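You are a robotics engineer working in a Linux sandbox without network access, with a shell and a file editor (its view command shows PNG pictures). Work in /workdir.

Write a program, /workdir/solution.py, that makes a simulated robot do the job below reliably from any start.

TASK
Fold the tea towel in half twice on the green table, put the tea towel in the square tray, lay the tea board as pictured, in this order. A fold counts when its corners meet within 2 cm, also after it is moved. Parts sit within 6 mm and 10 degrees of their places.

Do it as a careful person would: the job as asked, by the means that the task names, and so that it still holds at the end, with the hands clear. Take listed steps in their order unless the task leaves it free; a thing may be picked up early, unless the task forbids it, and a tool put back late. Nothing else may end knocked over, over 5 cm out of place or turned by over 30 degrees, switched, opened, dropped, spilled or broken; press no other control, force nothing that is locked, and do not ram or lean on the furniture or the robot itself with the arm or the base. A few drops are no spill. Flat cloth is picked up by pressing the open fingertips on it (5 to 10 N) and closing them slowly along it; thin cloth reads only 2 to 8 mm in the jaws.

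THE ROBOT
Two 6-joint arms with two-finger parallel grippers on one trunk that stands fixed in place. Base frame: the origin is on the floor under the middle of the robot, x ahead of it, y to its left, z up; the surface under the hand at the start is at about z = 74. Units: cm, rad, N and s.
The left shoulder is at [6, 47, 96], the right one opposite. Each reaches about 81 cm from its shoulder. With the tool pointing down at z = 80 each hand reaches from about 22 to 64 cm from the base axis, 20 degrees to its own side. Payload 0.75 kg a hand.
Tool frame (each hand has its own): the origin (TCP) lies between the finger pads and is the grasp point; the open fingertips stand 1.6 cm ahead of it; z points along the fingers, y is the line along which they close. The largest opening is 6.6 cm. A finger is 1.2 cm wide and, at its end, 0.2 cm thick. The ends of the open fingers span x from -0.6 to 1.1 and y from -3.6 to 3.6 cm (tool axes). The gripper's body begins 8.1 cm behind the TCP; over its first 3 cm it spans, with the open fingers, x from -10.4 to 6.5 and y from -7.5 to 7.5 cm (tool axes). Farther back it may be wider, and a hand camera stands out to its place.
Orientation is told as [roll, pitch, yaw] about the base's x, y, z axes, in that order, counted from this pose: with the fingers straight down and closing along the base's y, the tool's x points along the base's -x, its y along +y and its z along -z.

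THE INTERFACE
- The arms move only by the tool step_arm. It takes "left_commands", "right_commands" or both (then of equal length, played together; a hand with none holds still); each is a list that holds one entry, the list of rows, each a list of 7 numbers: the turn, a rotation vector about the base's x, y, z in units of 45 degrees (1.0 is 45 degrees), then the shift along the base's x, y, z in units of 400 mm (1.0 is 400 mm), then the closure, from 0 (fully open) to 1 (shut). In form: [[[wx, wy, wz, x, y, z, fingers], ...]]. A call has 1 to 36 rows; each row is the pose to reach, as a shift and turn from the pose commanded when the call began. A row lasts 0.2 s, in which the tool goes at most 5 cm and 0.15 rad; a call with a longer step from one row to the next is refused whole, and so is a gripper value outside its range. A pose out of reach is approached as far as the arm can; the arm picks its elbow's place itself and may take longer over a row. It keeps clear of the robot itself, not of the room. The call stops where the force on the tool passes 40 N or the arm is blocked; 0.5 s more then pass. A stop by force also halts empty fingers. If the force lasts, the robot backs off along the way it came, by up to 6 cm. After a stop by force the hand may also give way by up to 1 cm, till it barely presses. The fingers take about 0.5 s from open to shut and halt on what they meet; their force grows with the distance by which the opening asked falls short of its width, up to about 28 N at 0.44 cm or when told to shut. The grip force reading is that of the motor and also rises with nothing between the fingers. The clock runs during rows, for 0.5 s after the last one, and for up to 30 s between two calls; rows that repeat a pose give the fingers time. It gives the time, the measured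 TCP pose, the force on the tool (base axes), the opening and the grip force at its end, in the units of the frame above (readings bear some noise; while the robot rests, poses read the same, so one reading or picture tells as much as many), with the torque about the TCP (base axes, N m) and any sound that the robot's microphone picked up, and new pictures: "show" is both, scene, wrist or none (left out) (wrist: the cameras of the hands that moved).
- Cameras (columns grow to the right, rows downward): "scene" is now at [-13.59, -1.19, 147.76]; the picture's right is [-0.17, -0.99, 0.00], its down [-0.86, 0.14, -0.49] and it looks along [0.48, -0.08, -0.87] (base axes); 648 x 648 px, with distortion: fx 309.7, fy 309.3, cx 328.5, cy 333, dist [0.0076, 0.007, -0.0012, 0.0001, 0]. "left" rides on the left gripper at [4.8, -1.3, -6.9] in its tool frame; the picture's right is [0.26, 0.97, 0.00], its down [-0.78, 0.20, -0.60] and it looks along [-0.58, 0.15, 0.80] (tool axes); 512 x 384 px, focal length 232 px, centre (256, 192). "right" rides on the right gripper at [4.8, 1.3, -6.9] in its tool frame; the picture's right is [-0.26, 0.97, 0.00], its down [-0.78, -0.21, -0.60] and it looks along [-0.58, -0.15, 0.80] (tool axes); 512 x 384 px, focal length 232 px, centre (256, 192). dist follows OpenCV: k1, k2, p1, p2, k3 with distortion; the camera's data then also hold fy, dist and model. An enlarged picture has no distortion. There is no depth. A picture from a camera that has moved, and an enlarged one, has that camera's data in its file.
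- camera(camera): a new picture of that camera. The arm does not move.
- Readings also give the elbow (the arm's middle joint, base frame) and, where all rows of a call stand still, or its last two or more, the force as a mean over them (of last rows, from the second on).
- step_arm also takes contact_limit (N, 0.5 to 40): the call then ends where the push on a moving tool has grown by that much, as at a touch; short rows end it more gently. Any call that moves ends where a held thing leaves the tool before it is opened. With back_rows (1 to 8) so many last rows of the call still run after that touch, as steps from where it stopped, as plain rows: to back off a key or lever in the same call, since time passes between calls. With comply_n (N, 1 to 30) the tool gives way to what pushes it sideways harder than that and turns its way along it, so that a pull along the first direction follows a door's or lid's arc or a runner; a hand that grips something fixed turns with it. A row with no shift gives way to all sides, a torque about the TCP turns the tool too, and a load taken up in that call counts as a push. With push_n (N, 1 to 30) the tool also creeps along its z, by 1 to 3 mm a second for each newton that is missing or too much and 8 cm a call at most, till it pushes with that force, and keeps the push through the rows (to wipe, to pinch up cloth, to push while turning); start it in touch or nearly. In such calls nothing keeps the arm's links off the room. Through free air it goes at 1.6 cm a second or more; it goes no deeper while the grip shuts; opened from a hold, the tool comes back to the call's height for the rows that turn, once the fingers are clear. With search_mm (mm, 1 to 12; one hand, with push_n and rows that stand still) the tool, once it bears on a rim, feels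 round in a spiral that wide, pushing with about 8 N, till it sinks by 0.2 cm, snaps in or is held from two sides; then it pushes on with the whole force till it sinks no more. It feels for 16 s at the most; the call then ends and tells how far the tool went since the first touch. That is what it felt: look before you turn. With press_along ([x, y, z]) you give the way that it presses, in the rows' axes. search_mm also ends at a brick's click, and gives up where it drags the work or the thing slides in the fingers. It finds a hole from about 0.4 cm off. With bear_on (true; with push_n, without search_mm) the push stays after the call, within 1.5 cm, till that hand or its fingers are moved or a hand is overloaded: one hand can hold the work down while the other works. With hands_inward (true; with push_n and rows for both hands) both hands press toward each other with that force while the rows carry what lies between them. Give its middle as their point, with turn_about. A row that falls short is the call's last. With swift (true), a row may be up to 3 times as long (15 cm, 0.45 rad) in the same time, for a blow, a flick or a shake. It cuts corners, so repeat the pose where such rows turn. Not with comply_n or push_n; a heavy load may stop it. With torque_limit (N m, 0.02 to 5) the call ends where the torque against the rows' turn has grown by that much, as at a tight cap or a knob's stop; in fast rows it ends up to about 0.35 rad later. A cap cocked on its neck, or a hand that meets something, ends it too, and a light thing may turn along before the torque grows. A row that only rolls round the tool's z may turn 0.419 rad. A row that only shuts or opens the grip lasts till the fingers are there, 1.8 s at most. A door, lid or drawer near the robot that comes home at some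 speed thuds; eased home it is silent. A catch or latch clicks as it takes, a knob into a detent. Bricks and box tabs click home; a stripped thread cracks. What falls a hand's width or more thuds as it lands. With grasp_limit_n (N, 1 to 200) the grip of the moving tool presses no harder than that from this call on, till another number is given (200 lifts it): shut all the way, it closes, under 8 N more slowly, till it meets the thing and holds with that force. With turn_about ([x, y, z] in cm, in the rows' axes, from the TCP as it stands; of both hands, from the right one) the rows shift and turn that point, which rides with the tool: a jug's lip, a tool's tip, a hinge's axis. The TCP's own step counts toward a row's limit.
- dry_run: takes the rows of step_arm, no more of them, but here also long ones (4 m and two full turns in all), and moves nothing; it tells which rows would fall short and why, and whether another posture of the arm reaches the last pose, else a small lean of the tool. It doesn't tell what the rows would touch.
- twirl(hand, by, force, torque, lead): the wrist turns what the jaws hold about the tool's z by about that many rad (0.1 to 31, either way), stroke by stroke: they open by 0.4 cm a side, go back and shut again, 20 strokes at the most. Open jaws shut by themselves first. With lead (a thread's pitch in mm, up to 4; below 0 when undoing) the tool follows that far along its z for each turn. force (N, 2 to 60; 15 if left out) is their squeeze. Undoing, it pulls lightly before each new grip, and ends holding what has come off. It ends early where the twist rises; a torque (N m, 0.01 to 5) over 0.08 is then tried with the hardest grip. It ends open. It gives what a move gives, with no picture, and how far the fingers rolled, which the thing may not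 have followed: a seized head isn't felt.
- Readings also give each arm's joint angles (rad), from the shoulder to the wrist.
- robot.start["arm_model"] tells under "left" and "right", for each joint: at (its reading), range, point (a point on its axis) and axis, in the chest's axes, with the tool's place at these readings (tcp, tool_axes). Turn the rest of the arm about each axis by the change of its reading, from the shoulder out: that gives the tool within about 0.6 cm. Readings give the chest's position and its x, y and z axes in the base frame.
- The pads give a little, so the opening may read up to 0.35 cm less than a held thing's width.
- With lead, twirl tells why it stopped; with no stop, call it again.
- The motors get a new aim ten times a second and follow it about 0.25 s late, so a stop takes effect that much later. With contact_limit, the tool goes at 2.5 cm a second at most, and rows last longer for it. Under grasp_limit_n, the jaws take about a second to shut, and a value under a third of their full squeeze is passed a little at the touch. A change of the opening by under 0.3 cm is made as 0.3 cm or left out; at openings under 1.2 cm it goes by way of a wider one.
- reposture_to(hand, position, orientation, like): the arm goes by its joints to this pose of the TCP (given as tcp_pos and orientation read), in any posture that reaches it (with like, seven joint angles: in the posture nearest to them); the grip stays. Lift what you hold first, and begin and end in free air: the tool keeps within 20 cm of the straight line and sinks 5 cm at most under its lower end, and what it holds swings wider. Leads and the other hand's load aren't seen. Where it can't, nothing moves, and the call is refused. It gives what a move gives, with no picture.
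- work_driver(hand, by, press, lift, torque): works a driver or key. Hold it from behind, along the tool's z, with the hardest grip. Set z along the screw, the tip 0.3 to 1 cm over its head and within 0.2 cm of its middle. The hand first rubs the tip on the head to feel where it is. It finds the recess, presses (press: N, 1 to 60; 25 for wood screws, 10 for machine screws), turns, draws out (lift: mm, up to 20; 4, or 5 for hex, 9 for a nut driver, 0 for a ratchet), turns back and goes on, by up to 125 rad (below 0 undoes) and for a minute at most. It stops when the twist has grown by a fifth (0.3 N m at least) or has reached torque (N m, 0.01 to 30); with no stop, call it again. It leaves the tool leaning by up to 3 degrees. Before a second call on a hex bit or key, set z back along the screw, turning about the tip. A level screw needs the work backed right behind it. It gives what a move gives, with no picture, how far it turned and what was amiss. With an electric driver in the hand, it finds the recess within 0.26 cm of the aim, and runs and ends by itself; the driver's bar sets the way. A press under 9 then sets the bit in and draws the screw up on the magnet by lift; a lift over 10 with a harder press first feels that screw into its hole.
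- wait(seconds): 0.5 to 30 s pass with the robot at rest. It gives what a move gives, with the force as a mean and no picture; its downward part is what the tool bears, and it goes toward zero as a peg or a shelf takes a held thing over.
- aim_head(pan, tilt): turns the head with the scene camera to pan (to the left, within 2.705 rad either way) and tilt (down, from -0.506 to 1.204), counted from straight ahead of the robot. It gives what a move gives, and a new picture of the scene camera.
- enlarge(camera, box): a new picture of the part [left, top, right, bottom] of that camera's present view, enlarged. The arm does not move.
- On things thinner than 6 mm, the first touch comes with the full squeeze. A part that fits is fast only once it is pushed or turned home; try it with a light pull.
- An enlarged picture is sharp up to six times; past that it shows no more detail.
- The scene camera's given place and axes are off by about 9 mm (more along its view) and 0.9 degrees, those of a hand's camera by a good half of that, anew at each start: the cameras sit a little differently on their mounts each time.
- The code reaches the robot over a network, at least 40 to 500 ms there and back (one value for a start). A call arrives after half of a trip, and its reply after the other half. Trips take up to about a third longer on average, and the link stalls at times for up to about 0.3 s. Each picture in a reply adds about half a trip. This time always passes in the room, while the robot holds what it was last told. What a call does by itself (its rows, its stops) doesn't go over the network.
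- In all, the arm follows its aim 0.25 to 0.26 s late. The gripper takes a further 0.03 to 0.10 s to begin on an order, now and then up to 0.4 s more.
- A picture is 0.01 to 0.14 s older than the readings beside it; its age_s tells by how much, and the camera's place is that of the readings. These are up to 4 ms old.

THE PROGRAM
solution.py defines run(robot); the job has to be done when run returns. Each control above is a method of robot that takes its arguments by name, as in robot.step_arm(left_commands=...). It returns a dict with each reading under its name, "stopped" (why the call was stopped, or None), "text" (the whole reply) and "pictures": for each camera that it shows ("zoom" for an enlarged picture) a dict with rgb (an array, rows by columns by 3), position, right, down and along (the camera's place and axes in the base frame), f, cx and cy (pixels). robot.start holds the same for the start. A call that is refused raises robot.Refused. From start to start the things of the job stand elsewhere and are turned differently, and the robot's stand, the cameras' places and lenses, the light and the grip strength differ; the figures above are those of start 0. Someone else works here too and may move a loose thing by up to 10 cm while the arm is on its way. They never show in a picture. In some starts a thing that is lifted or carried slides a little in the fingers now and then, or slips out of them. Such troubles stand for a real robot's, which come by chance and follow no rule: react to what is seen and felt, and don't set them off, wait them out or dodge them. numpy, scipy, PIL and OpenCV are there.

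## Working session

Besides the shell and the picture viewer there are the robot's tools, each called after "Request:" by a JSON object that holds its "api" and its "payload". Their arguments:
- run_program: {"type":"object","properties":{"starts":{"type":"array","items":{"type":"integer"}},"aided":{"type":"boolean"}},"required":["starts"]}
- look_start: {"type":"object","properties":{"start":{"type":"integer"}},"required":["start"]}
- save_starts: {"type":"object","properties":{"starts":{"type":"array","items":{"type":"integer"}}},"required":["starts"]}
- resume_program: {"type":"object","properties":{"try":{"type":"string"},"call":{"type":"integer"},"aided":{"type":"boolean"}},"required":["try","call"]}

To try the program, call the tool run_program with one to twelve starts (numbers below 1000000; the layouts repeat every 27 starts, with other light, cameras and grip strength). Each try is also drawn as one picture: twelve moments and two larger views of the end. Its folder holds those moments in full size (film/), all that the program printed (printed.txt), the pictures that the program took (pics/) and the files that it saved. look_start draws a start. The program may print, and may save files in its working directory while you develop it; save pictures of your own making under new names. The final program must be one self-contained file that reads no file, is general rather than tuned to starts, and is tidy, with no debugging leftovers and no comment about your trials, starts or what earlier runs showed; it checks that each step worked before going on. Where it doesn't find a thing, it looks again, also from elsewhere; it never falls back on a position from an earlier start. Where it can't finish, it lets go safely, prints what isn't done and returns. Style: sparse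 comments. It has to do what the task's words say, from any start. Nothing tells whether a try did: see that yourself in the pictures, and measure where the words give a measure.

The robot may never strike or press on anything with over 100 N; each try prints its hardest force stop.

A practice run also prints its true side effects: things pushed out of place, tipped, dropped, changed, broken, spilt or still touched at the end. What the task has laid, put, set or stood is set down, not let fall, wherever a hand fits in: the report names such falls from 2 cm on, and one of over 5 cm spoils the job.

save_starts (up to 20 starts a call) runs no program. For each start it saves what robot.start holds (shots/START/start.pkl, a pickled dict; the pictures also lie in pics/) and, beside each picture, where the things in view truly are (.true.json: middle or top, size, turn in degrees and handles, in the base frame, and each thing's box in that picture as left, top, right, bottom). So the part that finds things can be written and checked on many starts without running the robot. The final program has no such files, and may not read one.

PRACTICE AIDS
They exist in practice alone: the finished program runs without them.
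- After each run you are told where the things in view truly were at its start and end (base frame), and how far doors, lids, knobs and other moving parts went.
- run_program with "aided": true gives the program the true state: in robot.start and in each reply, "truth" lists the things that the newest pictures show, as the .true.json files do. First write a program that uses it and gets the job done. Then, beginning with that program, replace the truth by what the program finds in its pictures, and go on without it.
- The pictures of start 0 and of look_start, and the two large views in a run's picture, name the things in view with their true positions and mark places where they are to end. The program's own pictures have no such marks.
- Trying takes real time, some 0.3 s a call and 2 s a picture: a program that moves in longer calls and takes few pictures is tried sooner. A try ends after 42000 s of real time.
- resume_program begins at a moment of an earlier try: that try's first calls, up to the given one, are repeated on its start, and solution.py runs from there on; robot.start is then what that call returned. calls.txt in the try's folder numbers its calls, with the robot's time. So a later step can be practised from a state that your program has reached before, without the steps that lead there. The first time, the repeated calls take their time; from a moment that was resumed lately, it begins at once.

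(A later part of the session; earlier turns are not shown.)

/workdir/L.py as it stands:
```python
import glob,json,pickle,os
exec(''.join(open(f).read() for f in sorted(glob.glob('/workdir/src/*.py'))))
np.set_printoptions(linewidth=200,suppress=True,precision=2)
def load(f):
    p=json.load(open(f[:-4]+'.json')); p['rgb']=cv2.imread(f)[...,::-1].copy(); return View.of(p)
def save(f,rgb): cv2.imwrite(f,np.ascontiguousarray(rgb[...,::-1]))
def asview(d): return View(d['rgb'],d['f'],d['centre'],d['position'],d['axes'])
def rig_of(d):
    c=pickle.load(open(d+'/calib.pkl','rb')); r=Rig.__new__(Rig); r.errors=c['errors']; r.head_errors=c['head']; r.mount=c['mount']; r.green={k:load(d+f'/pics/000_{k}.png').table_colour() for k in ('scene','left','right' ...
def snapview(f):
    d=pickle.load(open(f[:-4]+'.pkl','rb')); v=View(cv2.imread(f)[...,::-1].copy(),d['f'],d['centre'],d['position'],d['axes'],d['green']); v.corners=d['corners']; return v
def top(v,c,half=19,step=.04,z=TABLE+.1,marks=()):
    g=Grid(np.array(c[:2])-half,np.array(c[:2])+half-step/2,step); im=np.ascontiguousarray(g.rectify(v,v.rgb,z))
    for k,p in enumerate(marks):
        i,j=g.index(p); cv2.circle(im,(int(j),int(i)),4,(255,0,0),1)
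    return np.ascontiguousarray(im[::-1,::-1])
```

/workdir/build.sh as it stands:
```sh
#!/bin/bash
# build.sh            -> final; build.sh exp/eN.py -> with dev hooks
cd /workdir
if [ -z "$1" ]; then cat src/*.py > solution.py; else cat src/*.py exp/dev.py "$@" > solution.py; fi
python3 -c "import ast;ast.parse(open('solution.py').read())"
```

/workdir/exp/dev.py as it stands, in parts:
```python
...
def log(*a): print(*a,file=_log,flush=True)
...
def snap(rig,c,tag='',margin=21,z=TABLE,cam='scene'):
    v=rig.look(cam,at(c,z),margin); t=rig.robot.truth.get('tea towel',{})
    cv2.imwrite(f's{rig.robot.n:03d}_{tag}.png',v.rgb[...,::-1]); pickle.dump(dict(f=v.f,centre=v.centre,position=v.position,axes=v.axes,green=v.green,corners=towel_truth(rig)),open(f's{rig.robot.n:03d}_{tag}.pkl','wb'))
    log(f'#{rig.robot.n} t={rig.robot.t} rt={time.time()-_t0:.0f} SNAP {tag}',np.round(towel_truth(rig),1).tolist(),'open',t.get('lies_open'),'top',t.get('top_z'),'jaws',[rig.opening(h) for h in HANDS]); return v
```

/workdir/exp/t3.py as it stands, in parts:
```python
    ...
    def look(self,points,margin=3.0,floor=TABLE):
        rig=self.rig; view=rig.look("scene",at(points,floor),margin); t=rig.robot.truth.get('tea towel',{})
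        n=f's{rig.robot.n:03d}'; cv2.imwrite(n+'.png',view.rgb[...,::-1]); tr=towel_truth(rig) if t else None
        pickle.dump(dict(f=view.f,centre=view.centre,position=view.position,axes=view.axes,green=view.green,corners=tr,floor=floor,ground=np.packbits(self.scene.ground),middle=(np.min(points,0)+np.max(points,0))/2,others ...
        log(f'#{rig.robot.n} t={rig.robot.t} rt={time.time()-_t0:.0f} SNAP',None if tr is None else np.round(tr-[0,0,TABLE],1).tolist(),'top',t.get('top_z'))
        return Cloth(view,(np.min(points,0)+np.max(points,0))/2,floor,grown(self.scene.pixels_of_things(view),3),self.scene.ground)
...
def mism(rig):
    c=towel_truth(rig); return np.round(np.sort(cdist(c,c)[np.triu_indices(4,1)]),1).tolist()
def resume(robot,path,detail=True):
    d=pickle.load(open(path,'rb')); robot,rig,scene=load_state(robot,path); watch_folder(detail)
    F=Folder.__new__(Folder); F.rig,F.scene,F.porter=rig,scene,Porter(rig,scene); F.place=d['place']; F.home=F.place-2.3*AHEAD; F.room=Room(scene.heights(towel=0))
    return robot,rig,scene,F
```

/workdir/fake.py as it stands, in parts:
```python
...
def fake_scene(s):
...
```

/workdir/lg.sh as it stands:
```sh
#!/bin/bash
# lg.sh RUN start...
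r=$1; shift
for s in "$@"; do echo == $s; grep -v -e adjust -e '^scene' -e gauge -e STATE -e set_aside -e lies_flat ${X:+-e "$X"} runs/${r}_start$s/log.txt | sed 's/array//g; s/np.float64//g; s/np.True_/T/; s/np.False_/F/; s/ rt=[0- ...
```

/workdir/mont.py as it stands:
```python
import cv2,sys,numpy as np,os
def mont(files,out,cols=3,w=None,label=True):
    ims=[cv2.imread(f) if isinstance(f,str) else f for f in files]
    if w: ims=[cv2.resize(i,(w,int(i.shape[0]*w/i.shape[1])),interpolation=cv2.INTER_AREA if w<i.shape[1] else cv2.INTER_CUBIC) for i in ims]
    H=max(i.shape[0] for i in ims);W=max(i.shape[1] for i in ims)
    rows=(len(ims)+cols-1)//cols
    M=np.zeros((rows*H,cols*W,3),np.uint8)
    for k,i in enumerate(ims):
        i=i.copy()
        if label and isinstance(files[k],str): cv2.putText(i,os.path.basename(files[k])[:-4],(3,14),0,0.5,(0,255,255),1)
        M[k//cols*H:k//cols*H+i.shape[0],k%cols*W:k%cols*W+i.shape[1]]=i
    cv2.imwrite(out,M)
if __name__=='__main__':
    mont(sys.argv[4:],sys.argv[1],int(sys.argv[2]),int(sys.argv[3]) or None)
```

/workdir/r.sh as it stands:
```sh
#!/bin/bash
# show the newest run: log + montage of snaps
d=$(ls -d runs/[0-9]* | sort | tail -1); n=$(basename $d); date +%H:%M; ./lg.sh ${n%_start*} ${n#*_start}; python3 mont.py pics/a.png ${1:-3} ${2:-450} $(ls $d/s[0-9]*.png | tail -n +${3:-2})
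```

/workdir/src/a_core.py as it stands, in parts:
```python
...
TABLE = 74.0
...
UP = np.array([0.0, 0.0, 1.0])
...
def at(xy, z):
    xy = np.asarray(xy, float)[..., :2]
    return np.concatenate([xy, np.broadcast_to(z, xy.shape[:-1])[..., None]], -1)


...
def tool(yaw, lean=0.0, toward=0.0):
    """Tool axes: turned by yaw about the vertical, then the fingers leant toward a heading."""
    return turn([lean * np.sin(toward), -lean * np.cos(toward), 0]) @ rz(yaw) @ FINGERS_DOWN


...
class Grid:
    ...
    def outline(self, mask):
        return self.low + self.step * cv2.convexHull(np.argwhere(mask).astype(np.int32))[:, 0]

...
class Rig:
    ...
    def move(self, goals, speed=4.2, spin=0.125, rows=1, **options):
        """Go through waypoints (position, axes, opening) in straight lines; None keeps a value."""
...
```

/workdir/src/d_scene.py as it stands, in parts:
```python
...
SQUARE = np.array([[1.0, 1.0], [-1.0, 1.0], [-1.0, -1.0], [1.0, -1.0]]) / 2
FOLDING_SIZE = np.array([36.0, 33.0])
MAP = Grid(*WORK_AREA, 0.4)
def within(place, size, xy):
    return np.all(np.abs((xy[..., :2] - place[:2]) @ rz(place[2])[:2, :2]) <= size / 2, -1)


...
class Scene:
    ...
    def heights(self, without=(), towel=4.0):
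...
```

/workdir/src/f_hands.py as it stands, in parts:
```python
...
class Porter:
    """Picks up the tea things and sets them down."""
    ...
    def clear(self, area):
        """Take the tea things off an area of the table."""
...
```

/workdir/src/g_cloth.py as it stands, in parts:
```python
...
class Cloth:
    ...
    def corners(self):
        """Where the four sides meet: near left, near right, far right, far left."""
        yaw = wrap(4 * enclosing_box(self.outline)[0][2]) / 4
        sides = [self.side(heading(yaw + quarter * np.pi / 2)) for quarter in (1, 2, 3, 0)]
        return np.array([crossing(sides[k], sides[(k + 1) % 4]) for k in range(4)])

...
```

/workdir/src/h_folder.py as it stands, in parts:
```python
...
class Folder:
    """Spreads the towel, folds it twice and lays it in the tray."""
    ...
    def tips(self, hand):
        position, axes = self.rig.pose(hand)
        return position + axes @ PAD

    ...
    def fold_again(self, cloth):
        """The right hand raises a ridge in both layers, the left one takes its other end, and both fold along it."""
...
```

View /workdir/pics/a.png

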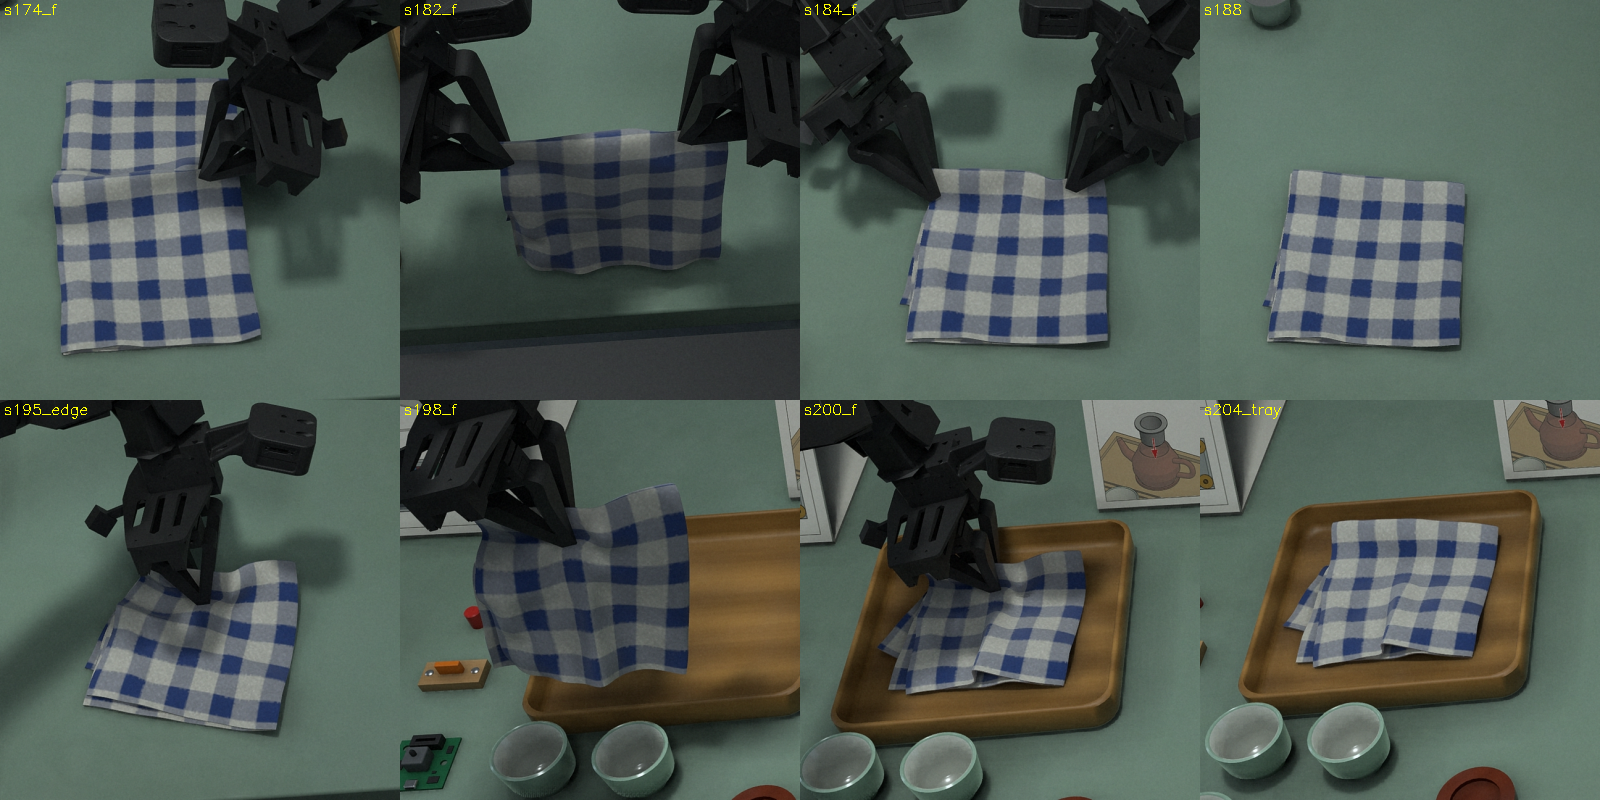

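```bash
cd /workdir
cat > exp/e18.py <<'E'
SRC='/workdir/runs/032_start14/h1.pkl'
def stepwise(F):
    f0=F.follow
    def follow(steps,**k):
        if len(steps)>=3 and len(steps[0])==2:
            for s in steps if k.get('speed')==1.5 else [None]:
                r=Folder._follow(F,[s] if s else steps,**k); t=F.tips('left'); log('  tips',t-[0,0,TABLE]); snap(F.rig,t[:2],'w',5,t[2]-1,'left')
            return r
        return Folder._follow(F,steps,**k)
    F.follow=follow
def run(robot):
    Folder._follow=Folder.follow
    robot,rig,scene,F=resume(robot,SRC,False); stepwise(F)
    p0=F.pinch
    def pinch(g,*a):
        r=p0(g,*a)
        if 'left' in g: snap(rig,F.tips('left')[:2],'shut',5,TABLE,'left')
        return r
    F.pinch=pinch
    try:
        cl=F.look(MAP.outline(scene.towel)); F.fold_again(cl); cl=F.look(F.place+SQUARE*24); print(mism(rig))
        c=cl.corners[[0,3]].mean(0); p=at(c+[0,17],TABLE+10); rig.move({'left':[(p+8*UP,None,None),(p,tool(-np.pi/2,0.6,-np.pi/2),None)]}); snap(rig,c,'side',10,TABLE,'left')
    except Exception: log(traceback.format_exc()); print('crash')
E
./build.sh exp/t3.py exp/e18.py
```

```text
(no output)
```

Request:
{"api": "resume_program", "payload": {"try": "032_start14", "call": 166, "aided": true}}

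```text
start 14: the program ran to its end; ended at 366 s after 32 calls; force stops 0; side effects: none; picture: runs/051_start14/film.png
truly, at the start (base frame, cm): tea towel middle [50.2, -4.2, 75.9], its own corners [[45.4, 4.7, 74.1], [46.4, -7.1, 74.1], [57.8, -11.8, 74.1], [59.2, 6.2, 74.1]], 34% lying open; green table top [58.8, 25.0, 74.0], turned 90.0 degrees; basket top [56.6, 32.5, 74.5], turned -88.0 degrees; bamboo tea board middle [43.8, -33.5, 75.1], turned -90.0 degrees; cup stand middle [32.3, 32.2, 74.6], turned -50.0 degrees; celadon cup middle [33.9, 41.7, 76.0], turned 36.0 degrees; cup stand middle [35.4, 7.7, 74.6], turned -57.0 degrees; celadon cup middle [41.1, 33.1, 76.0], turned -87.0 degrees; cup stand middle [28.7, 20.9, 74.6], turned -93.0 degrees; celadon cup middle [50.2, 12.7, 76.0], turned 129.0 degrees; small clay pot middle [72.6, -35.0, 76.8], turned 148.0 degrees; steel infuser middle [64.6, 11.3, 75.8], turned 162.0 degrees; clay lid middle [51.5, -14.4, 75.5], turned 83.0 degrees; square tray middle [56.6, 32.5, 75.5], turned -88.0 degrees; thumb nut middle [35.8, 48.0, 74.5], turned -90.0 degrees; circuit board middle [43.8, 50.5, 75.0], turned -90.0 degrees
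truly, at the end (base frame, cm): tea towel middle [36.3, 2.1, 74.7], its own corners [[30.6, 8.4, 74.1], [31.1, 7.4, 74.7], [31.6, 9.5, 74.7], [30.2, 9.5, 74.9]], 26% lying open; green table top [58.8, 25.0, 74.0], turned 90.0 degrees; basket top [56.6, 32.5, 74.5], turned -88.0 degrees; bamboo tea board middle [43.8, -33.5, 75.1], turned -90.0 degrees; cup stand middle [32.3, 32.2, 74.6], turned -50.0 degrees; celadon cup middle [33.9, 41.7, 76.0], turned 36.0 degrees; cup stand middle [36.4, 23.7, 74.6], turned -47.0 degrees; celadon cup middle [41.1, 33.1, 76.0], turned -87.0 degrees; cup stand middle [28.7, 20.9, 74.6], turned -93.0 degrees; celadon cup middle [41.6, 40.5, 76.0], turned 129.0 degrees; small clay pot middle [72.6, -35.0, 76.8], turned 148.0 degrees; steel infuser middle [64.6, 11.3, 75.8], turned 162.0 degrees; clay lid middle [63.5, -40.7, 75.5], turned 54.0 degrees; square tray middle [56.6, 32.5, 75.5], turned -88.0 degrees; thumb nut middle [35.8, 48.0, 74.5], turned -90.0 degrees; thumb nut middle [30.8, 48.0, 74.5], turned -90.0 degrees
[1.3, 1.4, 1.4, 1.6, 2.2, 2.3]
```

```bash
cd /workdir; ./r.sh 3 520 2
```

```text
08:04
== 14
#167 t=309.9 SNAP [[26.4, 6.2, 0.1], [55.0, 6.0, 0.1], [55.0, 6.4, 0.2], [26.5, 6.3, 0.2]] top 75.0
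#172 t=325.4 pinch True [('right', ([40.96, -4.39]), 90, 32, 'tip-aim', ([0.35, 0.01, 0.43]), 0.56)]
#178 t=341.1 pinch True [('left', ([40.94, 4.11]), -90, 43, 'tip-aim', ([ 0.19, -0.4 , 0.46]), 0.83)]
#179 t=341.1 SNAP shut [[29.7, 5.8, 74.1], [53.6, 2.9, 74.1], [53.5, 3.3, 74.2], [30.0, 5.9, 74.2]] open 0.42 top 78.8 jaws [0.83, 0.34]
 tips [26.66 8.39 14.66]
#182 t=345.9 SNAP w [[25.9, 7.7, 75.1], [27.2, 7.2, 75.1], [27.5, 8.5, 76.0], [26.3, 8.9, 77.2]] open 0.07 top 90.6 jaws [0.81, 0.34]
 tips [26.76 8.11 13.03]
#184 t=347.1 SNAP w [[26.9, 7.8, 74.1], [28.4, 7.1, 74.1], [28.8, 8.5, 74.4], [26.8, 8.8, 75.5]] open 0.08 top 88.8 jaws [0.81, 0.34]
 tips [33.17 8.16 6.85]
#186 t=349.2 SNAP w [[28.2, 8.1, 74.1], [28.6, 6.7, 74.7], [28.7, 8.6, 74.8], [24.3, 9.6, 74.1]] open 0.21 top 82.8 jaws [0.81, 0.34]
 tips [37.27 8.07 2.86]
#188 t=351.0 SNAP w [[29.5, 8.0, 74.1], [28.6, 6.6, 74.7], [28.7, 8.6, 74.8], [26.0, 9.3, 74.1]] open 0.24 top 78.6 jaws [0.83, 0.34]
 tips [39.72 8.14 0.77]
#190 t=352.5 SNAP w [[29.7, 8.2, 74.1], [29.3, 6.9, 74.9], [29.5, 9.0, 74.8], [28.0, 9.4, 74.8]] open 0.25 top 76.7 jaws [0.83, 0.34]
 tips [41.1 8.15 0.56]
#192 t=353.6 SNAP w [[29.9, 8.3, 74.1], [30.4, 7.3, 74.9], [30.8, 9.5, 74.8], [29.4, 9.4, 74.7]] open 0.24 top 76.3 jaws [0.83, 0.38]
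#167-195 t=360.9 fold_again -> True
#196 t=360.9 SNAP [[29.9, 8.4, 0.1], [30.4, 7.4, 0.7], [30.9, 9.5, 0.7], [29.5, 9.5, 0.9]] top 76.2
#198 t=365.7 SNAP side [[29.9, 8.4, 74.1], [30.4, 7.4, 74.7], [30.9, 9.5, 74.7], [29.5, 9.5, 74.9]] open 0.26 top 76.2 jaws [6.39, 6.37]
```

View /workdir/pics/a.png

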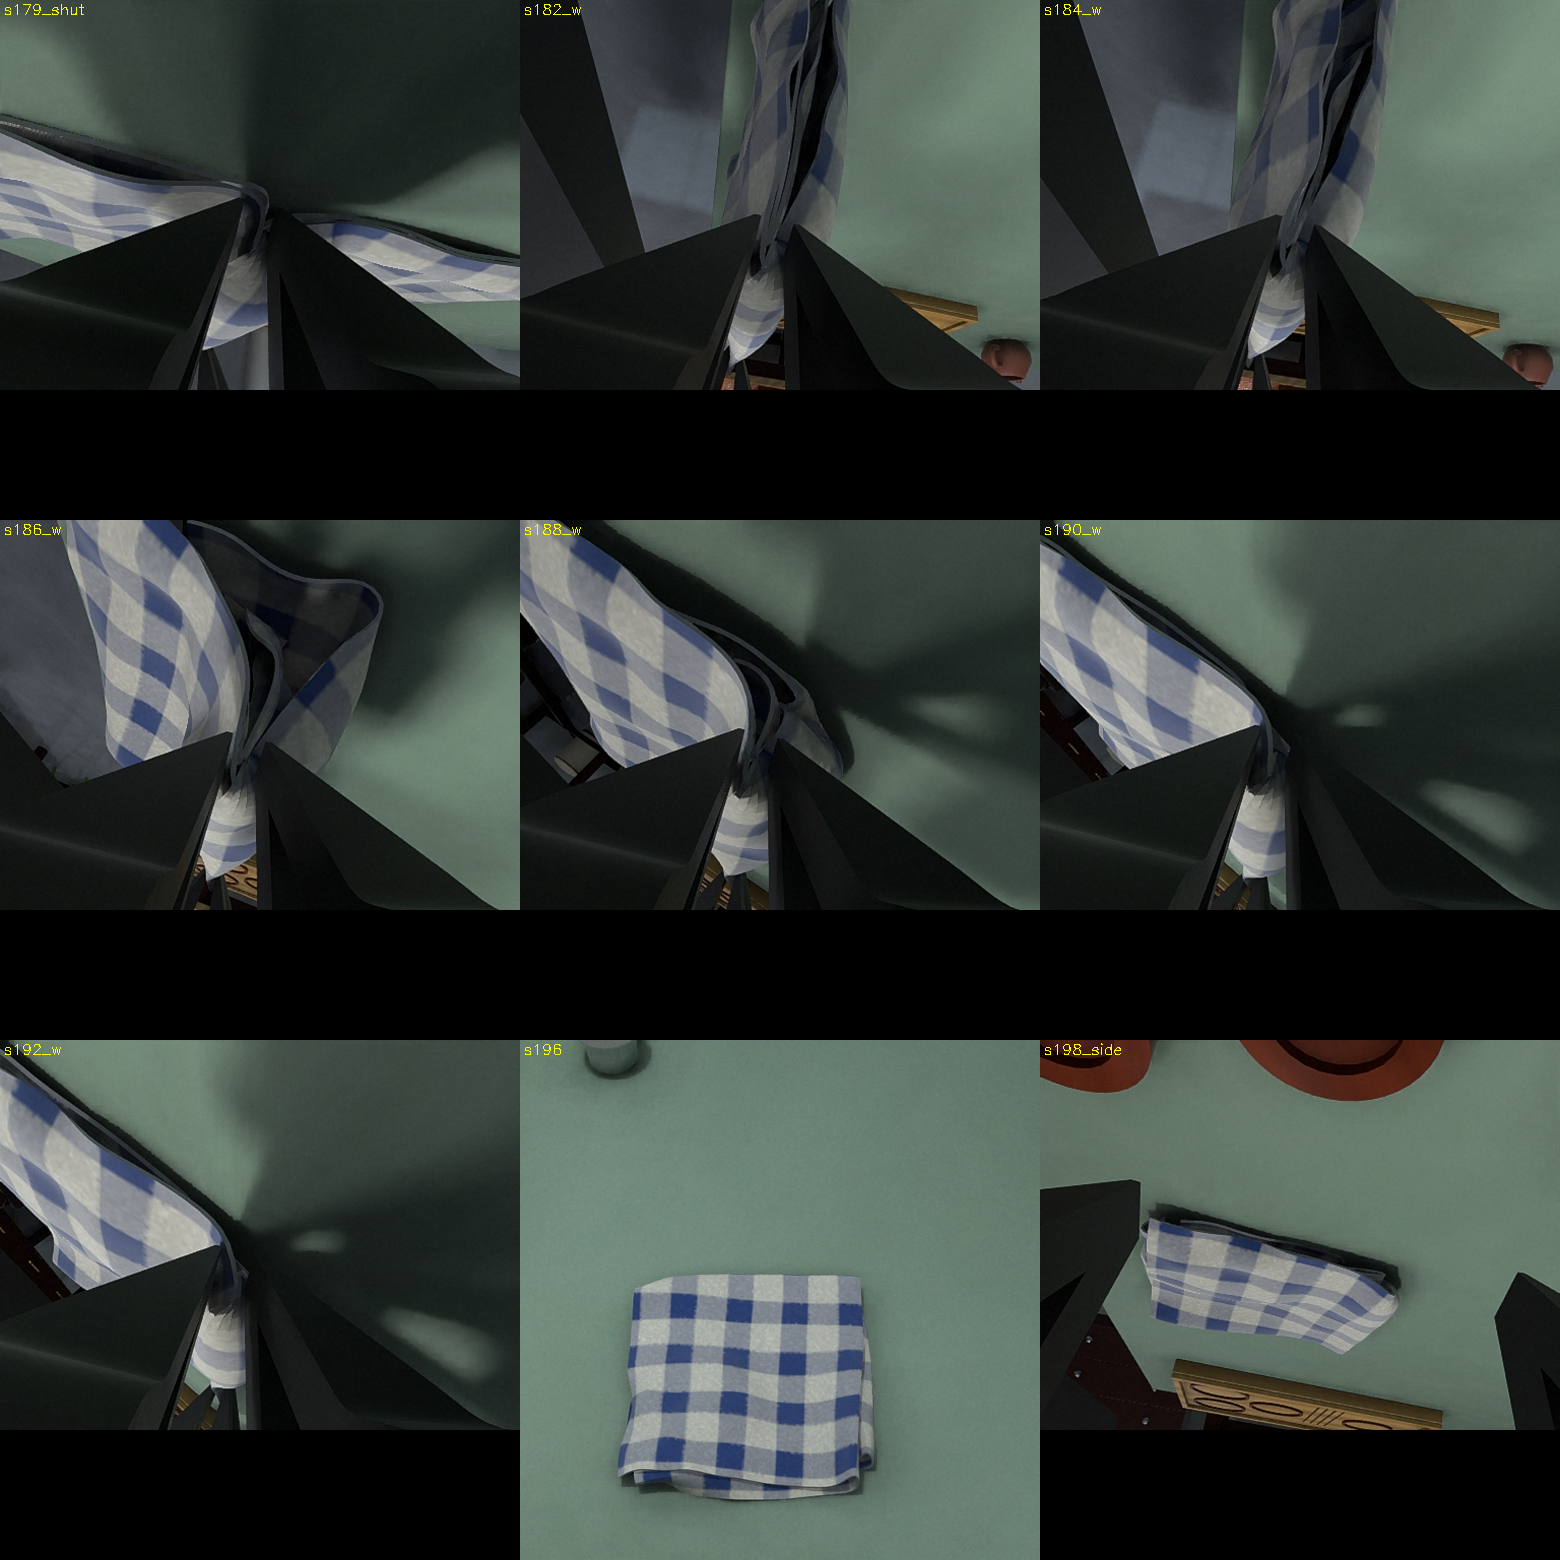

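```bash
cd /workdir
cat ff.py | head -30; python3 - <<'E'
import json,glob
for s in range(27):
    T=json.load(open(glob.glob(f'shots/{s}/pics/*scene*.true.json')[0])) if glob.glob(f'shots/{s}/pics/*scene*.true.json') else json.load(open(glob.glob(f'shots/{s}/*scene*.true.json')[0]))
    T=T if isinstance(T,list) else T.get('things',T)
    d={t['name']:t for t in T}
    t=d.get('square tray'); b=d.get('bamboo tea board')
    print(s,t and (t['centre'][:2],t['yaw']%90),b and (b['centre'][:2],b['yaw']))
E
```

```text
from fake import *
import sys
np.set_printoptions(precision=1)
for s in range(27):
    S=fake_scene(s); P=Porter(None,S); S.survey=lambda:None
    def carry(t,p,pl): t.foot=p.foot; return True
    P.carry=carry; F=Folder(None,S,P); P.clear(within(at(F.place,0.),FOLDING_SIZE,MAP.xy)); F.room=Room(S.heights(towel=0))
    out=[]
    def why(steps,o):
        return 's%.1f r%.1f g%.1f'%(max(strain(h,*p) for st in steps for h,p in st.items()),min(F.room.spare(*p,o) for st in steps for p in st.values()),min(hand_gap(st) for st in steps) if len(steps[0])==2 else 9)
    for sense in (1,-1): out.append(f'lay{sense}: '+why(F.laying(20,sense),.5))
    for sense in (1,-1):
        out.append(f'pin{sense}:'+','.join(str([round(np.degrees(w[1].pitch)) for w in F.grips_at(h,F.home+[sense*12.2,sd*10],-sd*np.pi/2,(0,-.25,.25,-.5,.5))[:1]]) for h,sd in SIDE.items()))
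    out.append('mid:'+','.join(str([round(np.degrees(w[1].pitch)) for w in F.grips_at(h,F.home+[0,sd*12.7],-np.pi/2)[:1]]) for h,sd in SIDE.items()))
    print(s,F.place,'front %.0f'%MAP.xy[S.ground&(abs(MAP.xy[...,1]-F.place[1])<15)][:,0].min(),' | '.join(out),flush=True)
0 ([58.9, 24.0], 89.0) ([44.6, -37.8], -85.0)
1 ([55.4, 16.0], 1.0) ([43.8, -43.5], -89.0)
2 ([55.7, 33.0], 9.0) ([45.1, -33.5], -91.0)
3 None ([43.8, -33.5], -90.0)
4 ([41.5, 38.1], 5.0) ([40.7, -20.4], 92.0)
5 ([59.4, 11.7], 84.0) ([42.8, -43.1], -92.0)
6 ([56.4, 24.0], 8.0) ([40.0, -44.4], -90.0)
7 ([52.6, 26.5], 0.0) ([37.1, -31.2], -3.0)
8 ([58.8, 22.0], 3.0) ([41.2, -34.1], 87.0)
9 ([60.2, 25.4], 5.0) ([41.8, -40.0], -96.0)
10 ([58.6, 22.9], 81.0) ([39.7, -35.9], -1.0)
11 ([58.0, 20.2], 88.0) ([41.8, -40.8], -90.0)
12 ([60.7, 28.7], 89.0) ([45.1, -38.1], -93.0)
13 ([61.5, 28.4], 12.0) ([42.7, -31.5], -79.0)
14 ([56.6, 32.5], 2.0) ([43.8, -33.5], -90.0)
15 None ([43.8, -33.5], -90.0)
16 ([58.8, 18.8], 82.0) ([43.8, -43.5], -90.0)
17 ([59.7, 20.8], 86.0) ([43.8, -33.5], -90.0)
18 ([57.6, 12.7], 78.0) ([42.0, -42.1], -96.0)
19 ([57.2, 22.1], 74.0) ([46.2, -44.4], -90.0)
20 ([63.0, 20.8], 0.0) ([48.8, -38.5], -90.0)
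21 ([60.7, 35.9], 84.0) ([42.6, -31.4], -89.0)
22 ([66.1, 16.2], 81.0) ([43.8, -48.5], -90.0)
23 ([58.0, 5.0], 1.0) ([42.7, -47.6], -92.0)
24 ([58.0, 12.2], 2.0) ([44.6, -42.0], 89.0)
25 ([55.1, 22.9], 80.0) ([43.8, -43.5], -90.0)
26 None ([43.8, -33.5], -90.0)
```

```bash
cd /workdir; cat fake.py; cat > zones.py <<'E'
from fake import *
np.set_printoptions(precision=1)
tiles=[]
for s in range(27):
    S=fake_scene(s); P=Porter(None,S); S.survey=lambda:None
    def carry(t,p,pl): t.foot=p.foot; return True
    P.carry=carry; F=Folder(None,S,P); P.clear(within(at(F.place,0.),FOLDING_SIZE,MAP.xy))
    h=S.heights(towel=0); im=np.zeros(MAP.shape+(3,),np.uint8); im[S.ground]=(70,110,70); im[within(at(F.place,0.),FOLDING_SIZE,MAP.xy)]+=50; im[h>TABLE]=np.clip((h[h>TABLE]-TABLE)*35+60,0,255)[:,None].astype(np.uint8)*np.array([0,1,1],np.uint8)
    im=np.ascontiguousarray(im[::-1,::-1]); cv2.putText(im,f'{s} {F.place[0]:.0f},{F.place[1]:.0f}',(2,14),0,.5,(255,255,255)); tiles.append(im)
tiles+= [tiles[0]*0]*3
cv2.imwrite('pics/a.png',np.vstack([np.hstack(tiles[i:i+5]) for i in range(0,30,5)]))
E
./build.sh; time python3 zones.py
```

```text
from L import *
from plans import things
import time
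KN={'cup stand':STAND,'celadon cup':CUP,'small clay pot':POT,'steel infuser':INFUSER,'clay lid':LID}
def fake_scene(s):
    T=things(s); S=Scene.__new__(Scene); S.loose=[]; S.laid=[]; S.clutter=np.full(MAP.shape,TABLE)
    for t in T:
        n=t['name']; c=t.get('centre',t.get('top')); pl=np.array([c[0],c[1],np.radians(t.get('yaw',0))])
        if n in KN: S.loose.append(Thing(KN[n],at(c,TABLE),pl[2] if 'pot' in n else 0.))
        elif n=='basket': S.tray=pl
        elif 'tea board' in n: S.board=pl
        elif n=='green table': S.ground=within(pl,np.array(t['size'])+[0,2.5],MAP.xy); tab=c
        elif 'towel' in n:
            S.towel=fill_hull(np.zeros(MAP.shape,np.uint8),np.stack(MAP.index(np.array(t['corners']+t['own_corners'])),-1)[:,::-1])>0
    S.clutter[(MAP.xy[...,0]>tab[0]+14)&(MAP.xy[...,1]>tab[1]-44)&(MAP.xy[...,1]<tab[1]-2)]=TABLE+30
    S.clutter[(MAP.xy[...,1]>tab[1]+23)]=TABLE+2
    return S
def goals(b):
    G=[Thing(STAND,at(on_board(b,r),DECK)) for r in STAND_RINGS]; G.sort(key=lambda g:g.foot[1])
    G+=[Thing(CUP,g.foot+.8*UP) for g in G]; p=at(on_board(b,POT_RING),DECK)
    return G+[Thing(POT,p,b[2]),Thing(INFUSER,p+2.25*UP),Thing(LID,p+5.3*UP)]
if __name__=='__main__':
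  for s in range(27):
    t0=time.time(); S=fake_scene(s); S.towel[:]=False; P=Porter(None,S); out=[]
    for g in goals(S.board):
        c=[t for t in S.loose if t.kind is g.kind]
        if not c: out.append('MISSING'); continue
        t=min(c,key=lambda t:norm(t.foot-g.foot)); o=''
        for k in range(4):
            stop,pl=P.next_leg(t,g) or (None,None)
            if stop is None: o+='FAIL'; break
            r=carry_route(S,t,stop,pl); o+=f'{pl.hand[0]}{np.degrees(pl.lean):.0f}({pl.cost:.1f},h{max(x[0][2] for x in r)-grasp_pose(Thing(t.kind,at([0,0],TABLE)),pl.lean,0)[0][2]:.0f},s{max(strain(pl.hand,*x[:2]) for x in r):.1f})'; t.foot,t.yaw=stop.foot,stop.yaw
            if stop is g: break
        S.loose.remove(t); S.laid.append(t); out.append(g.kind.name[-3:]+':'+o)
    print(s,' '.join(out),round(time.time()-t0),flush=True)
real	0m55.628s
user	0m57.190s
sys	0m5.518s
```

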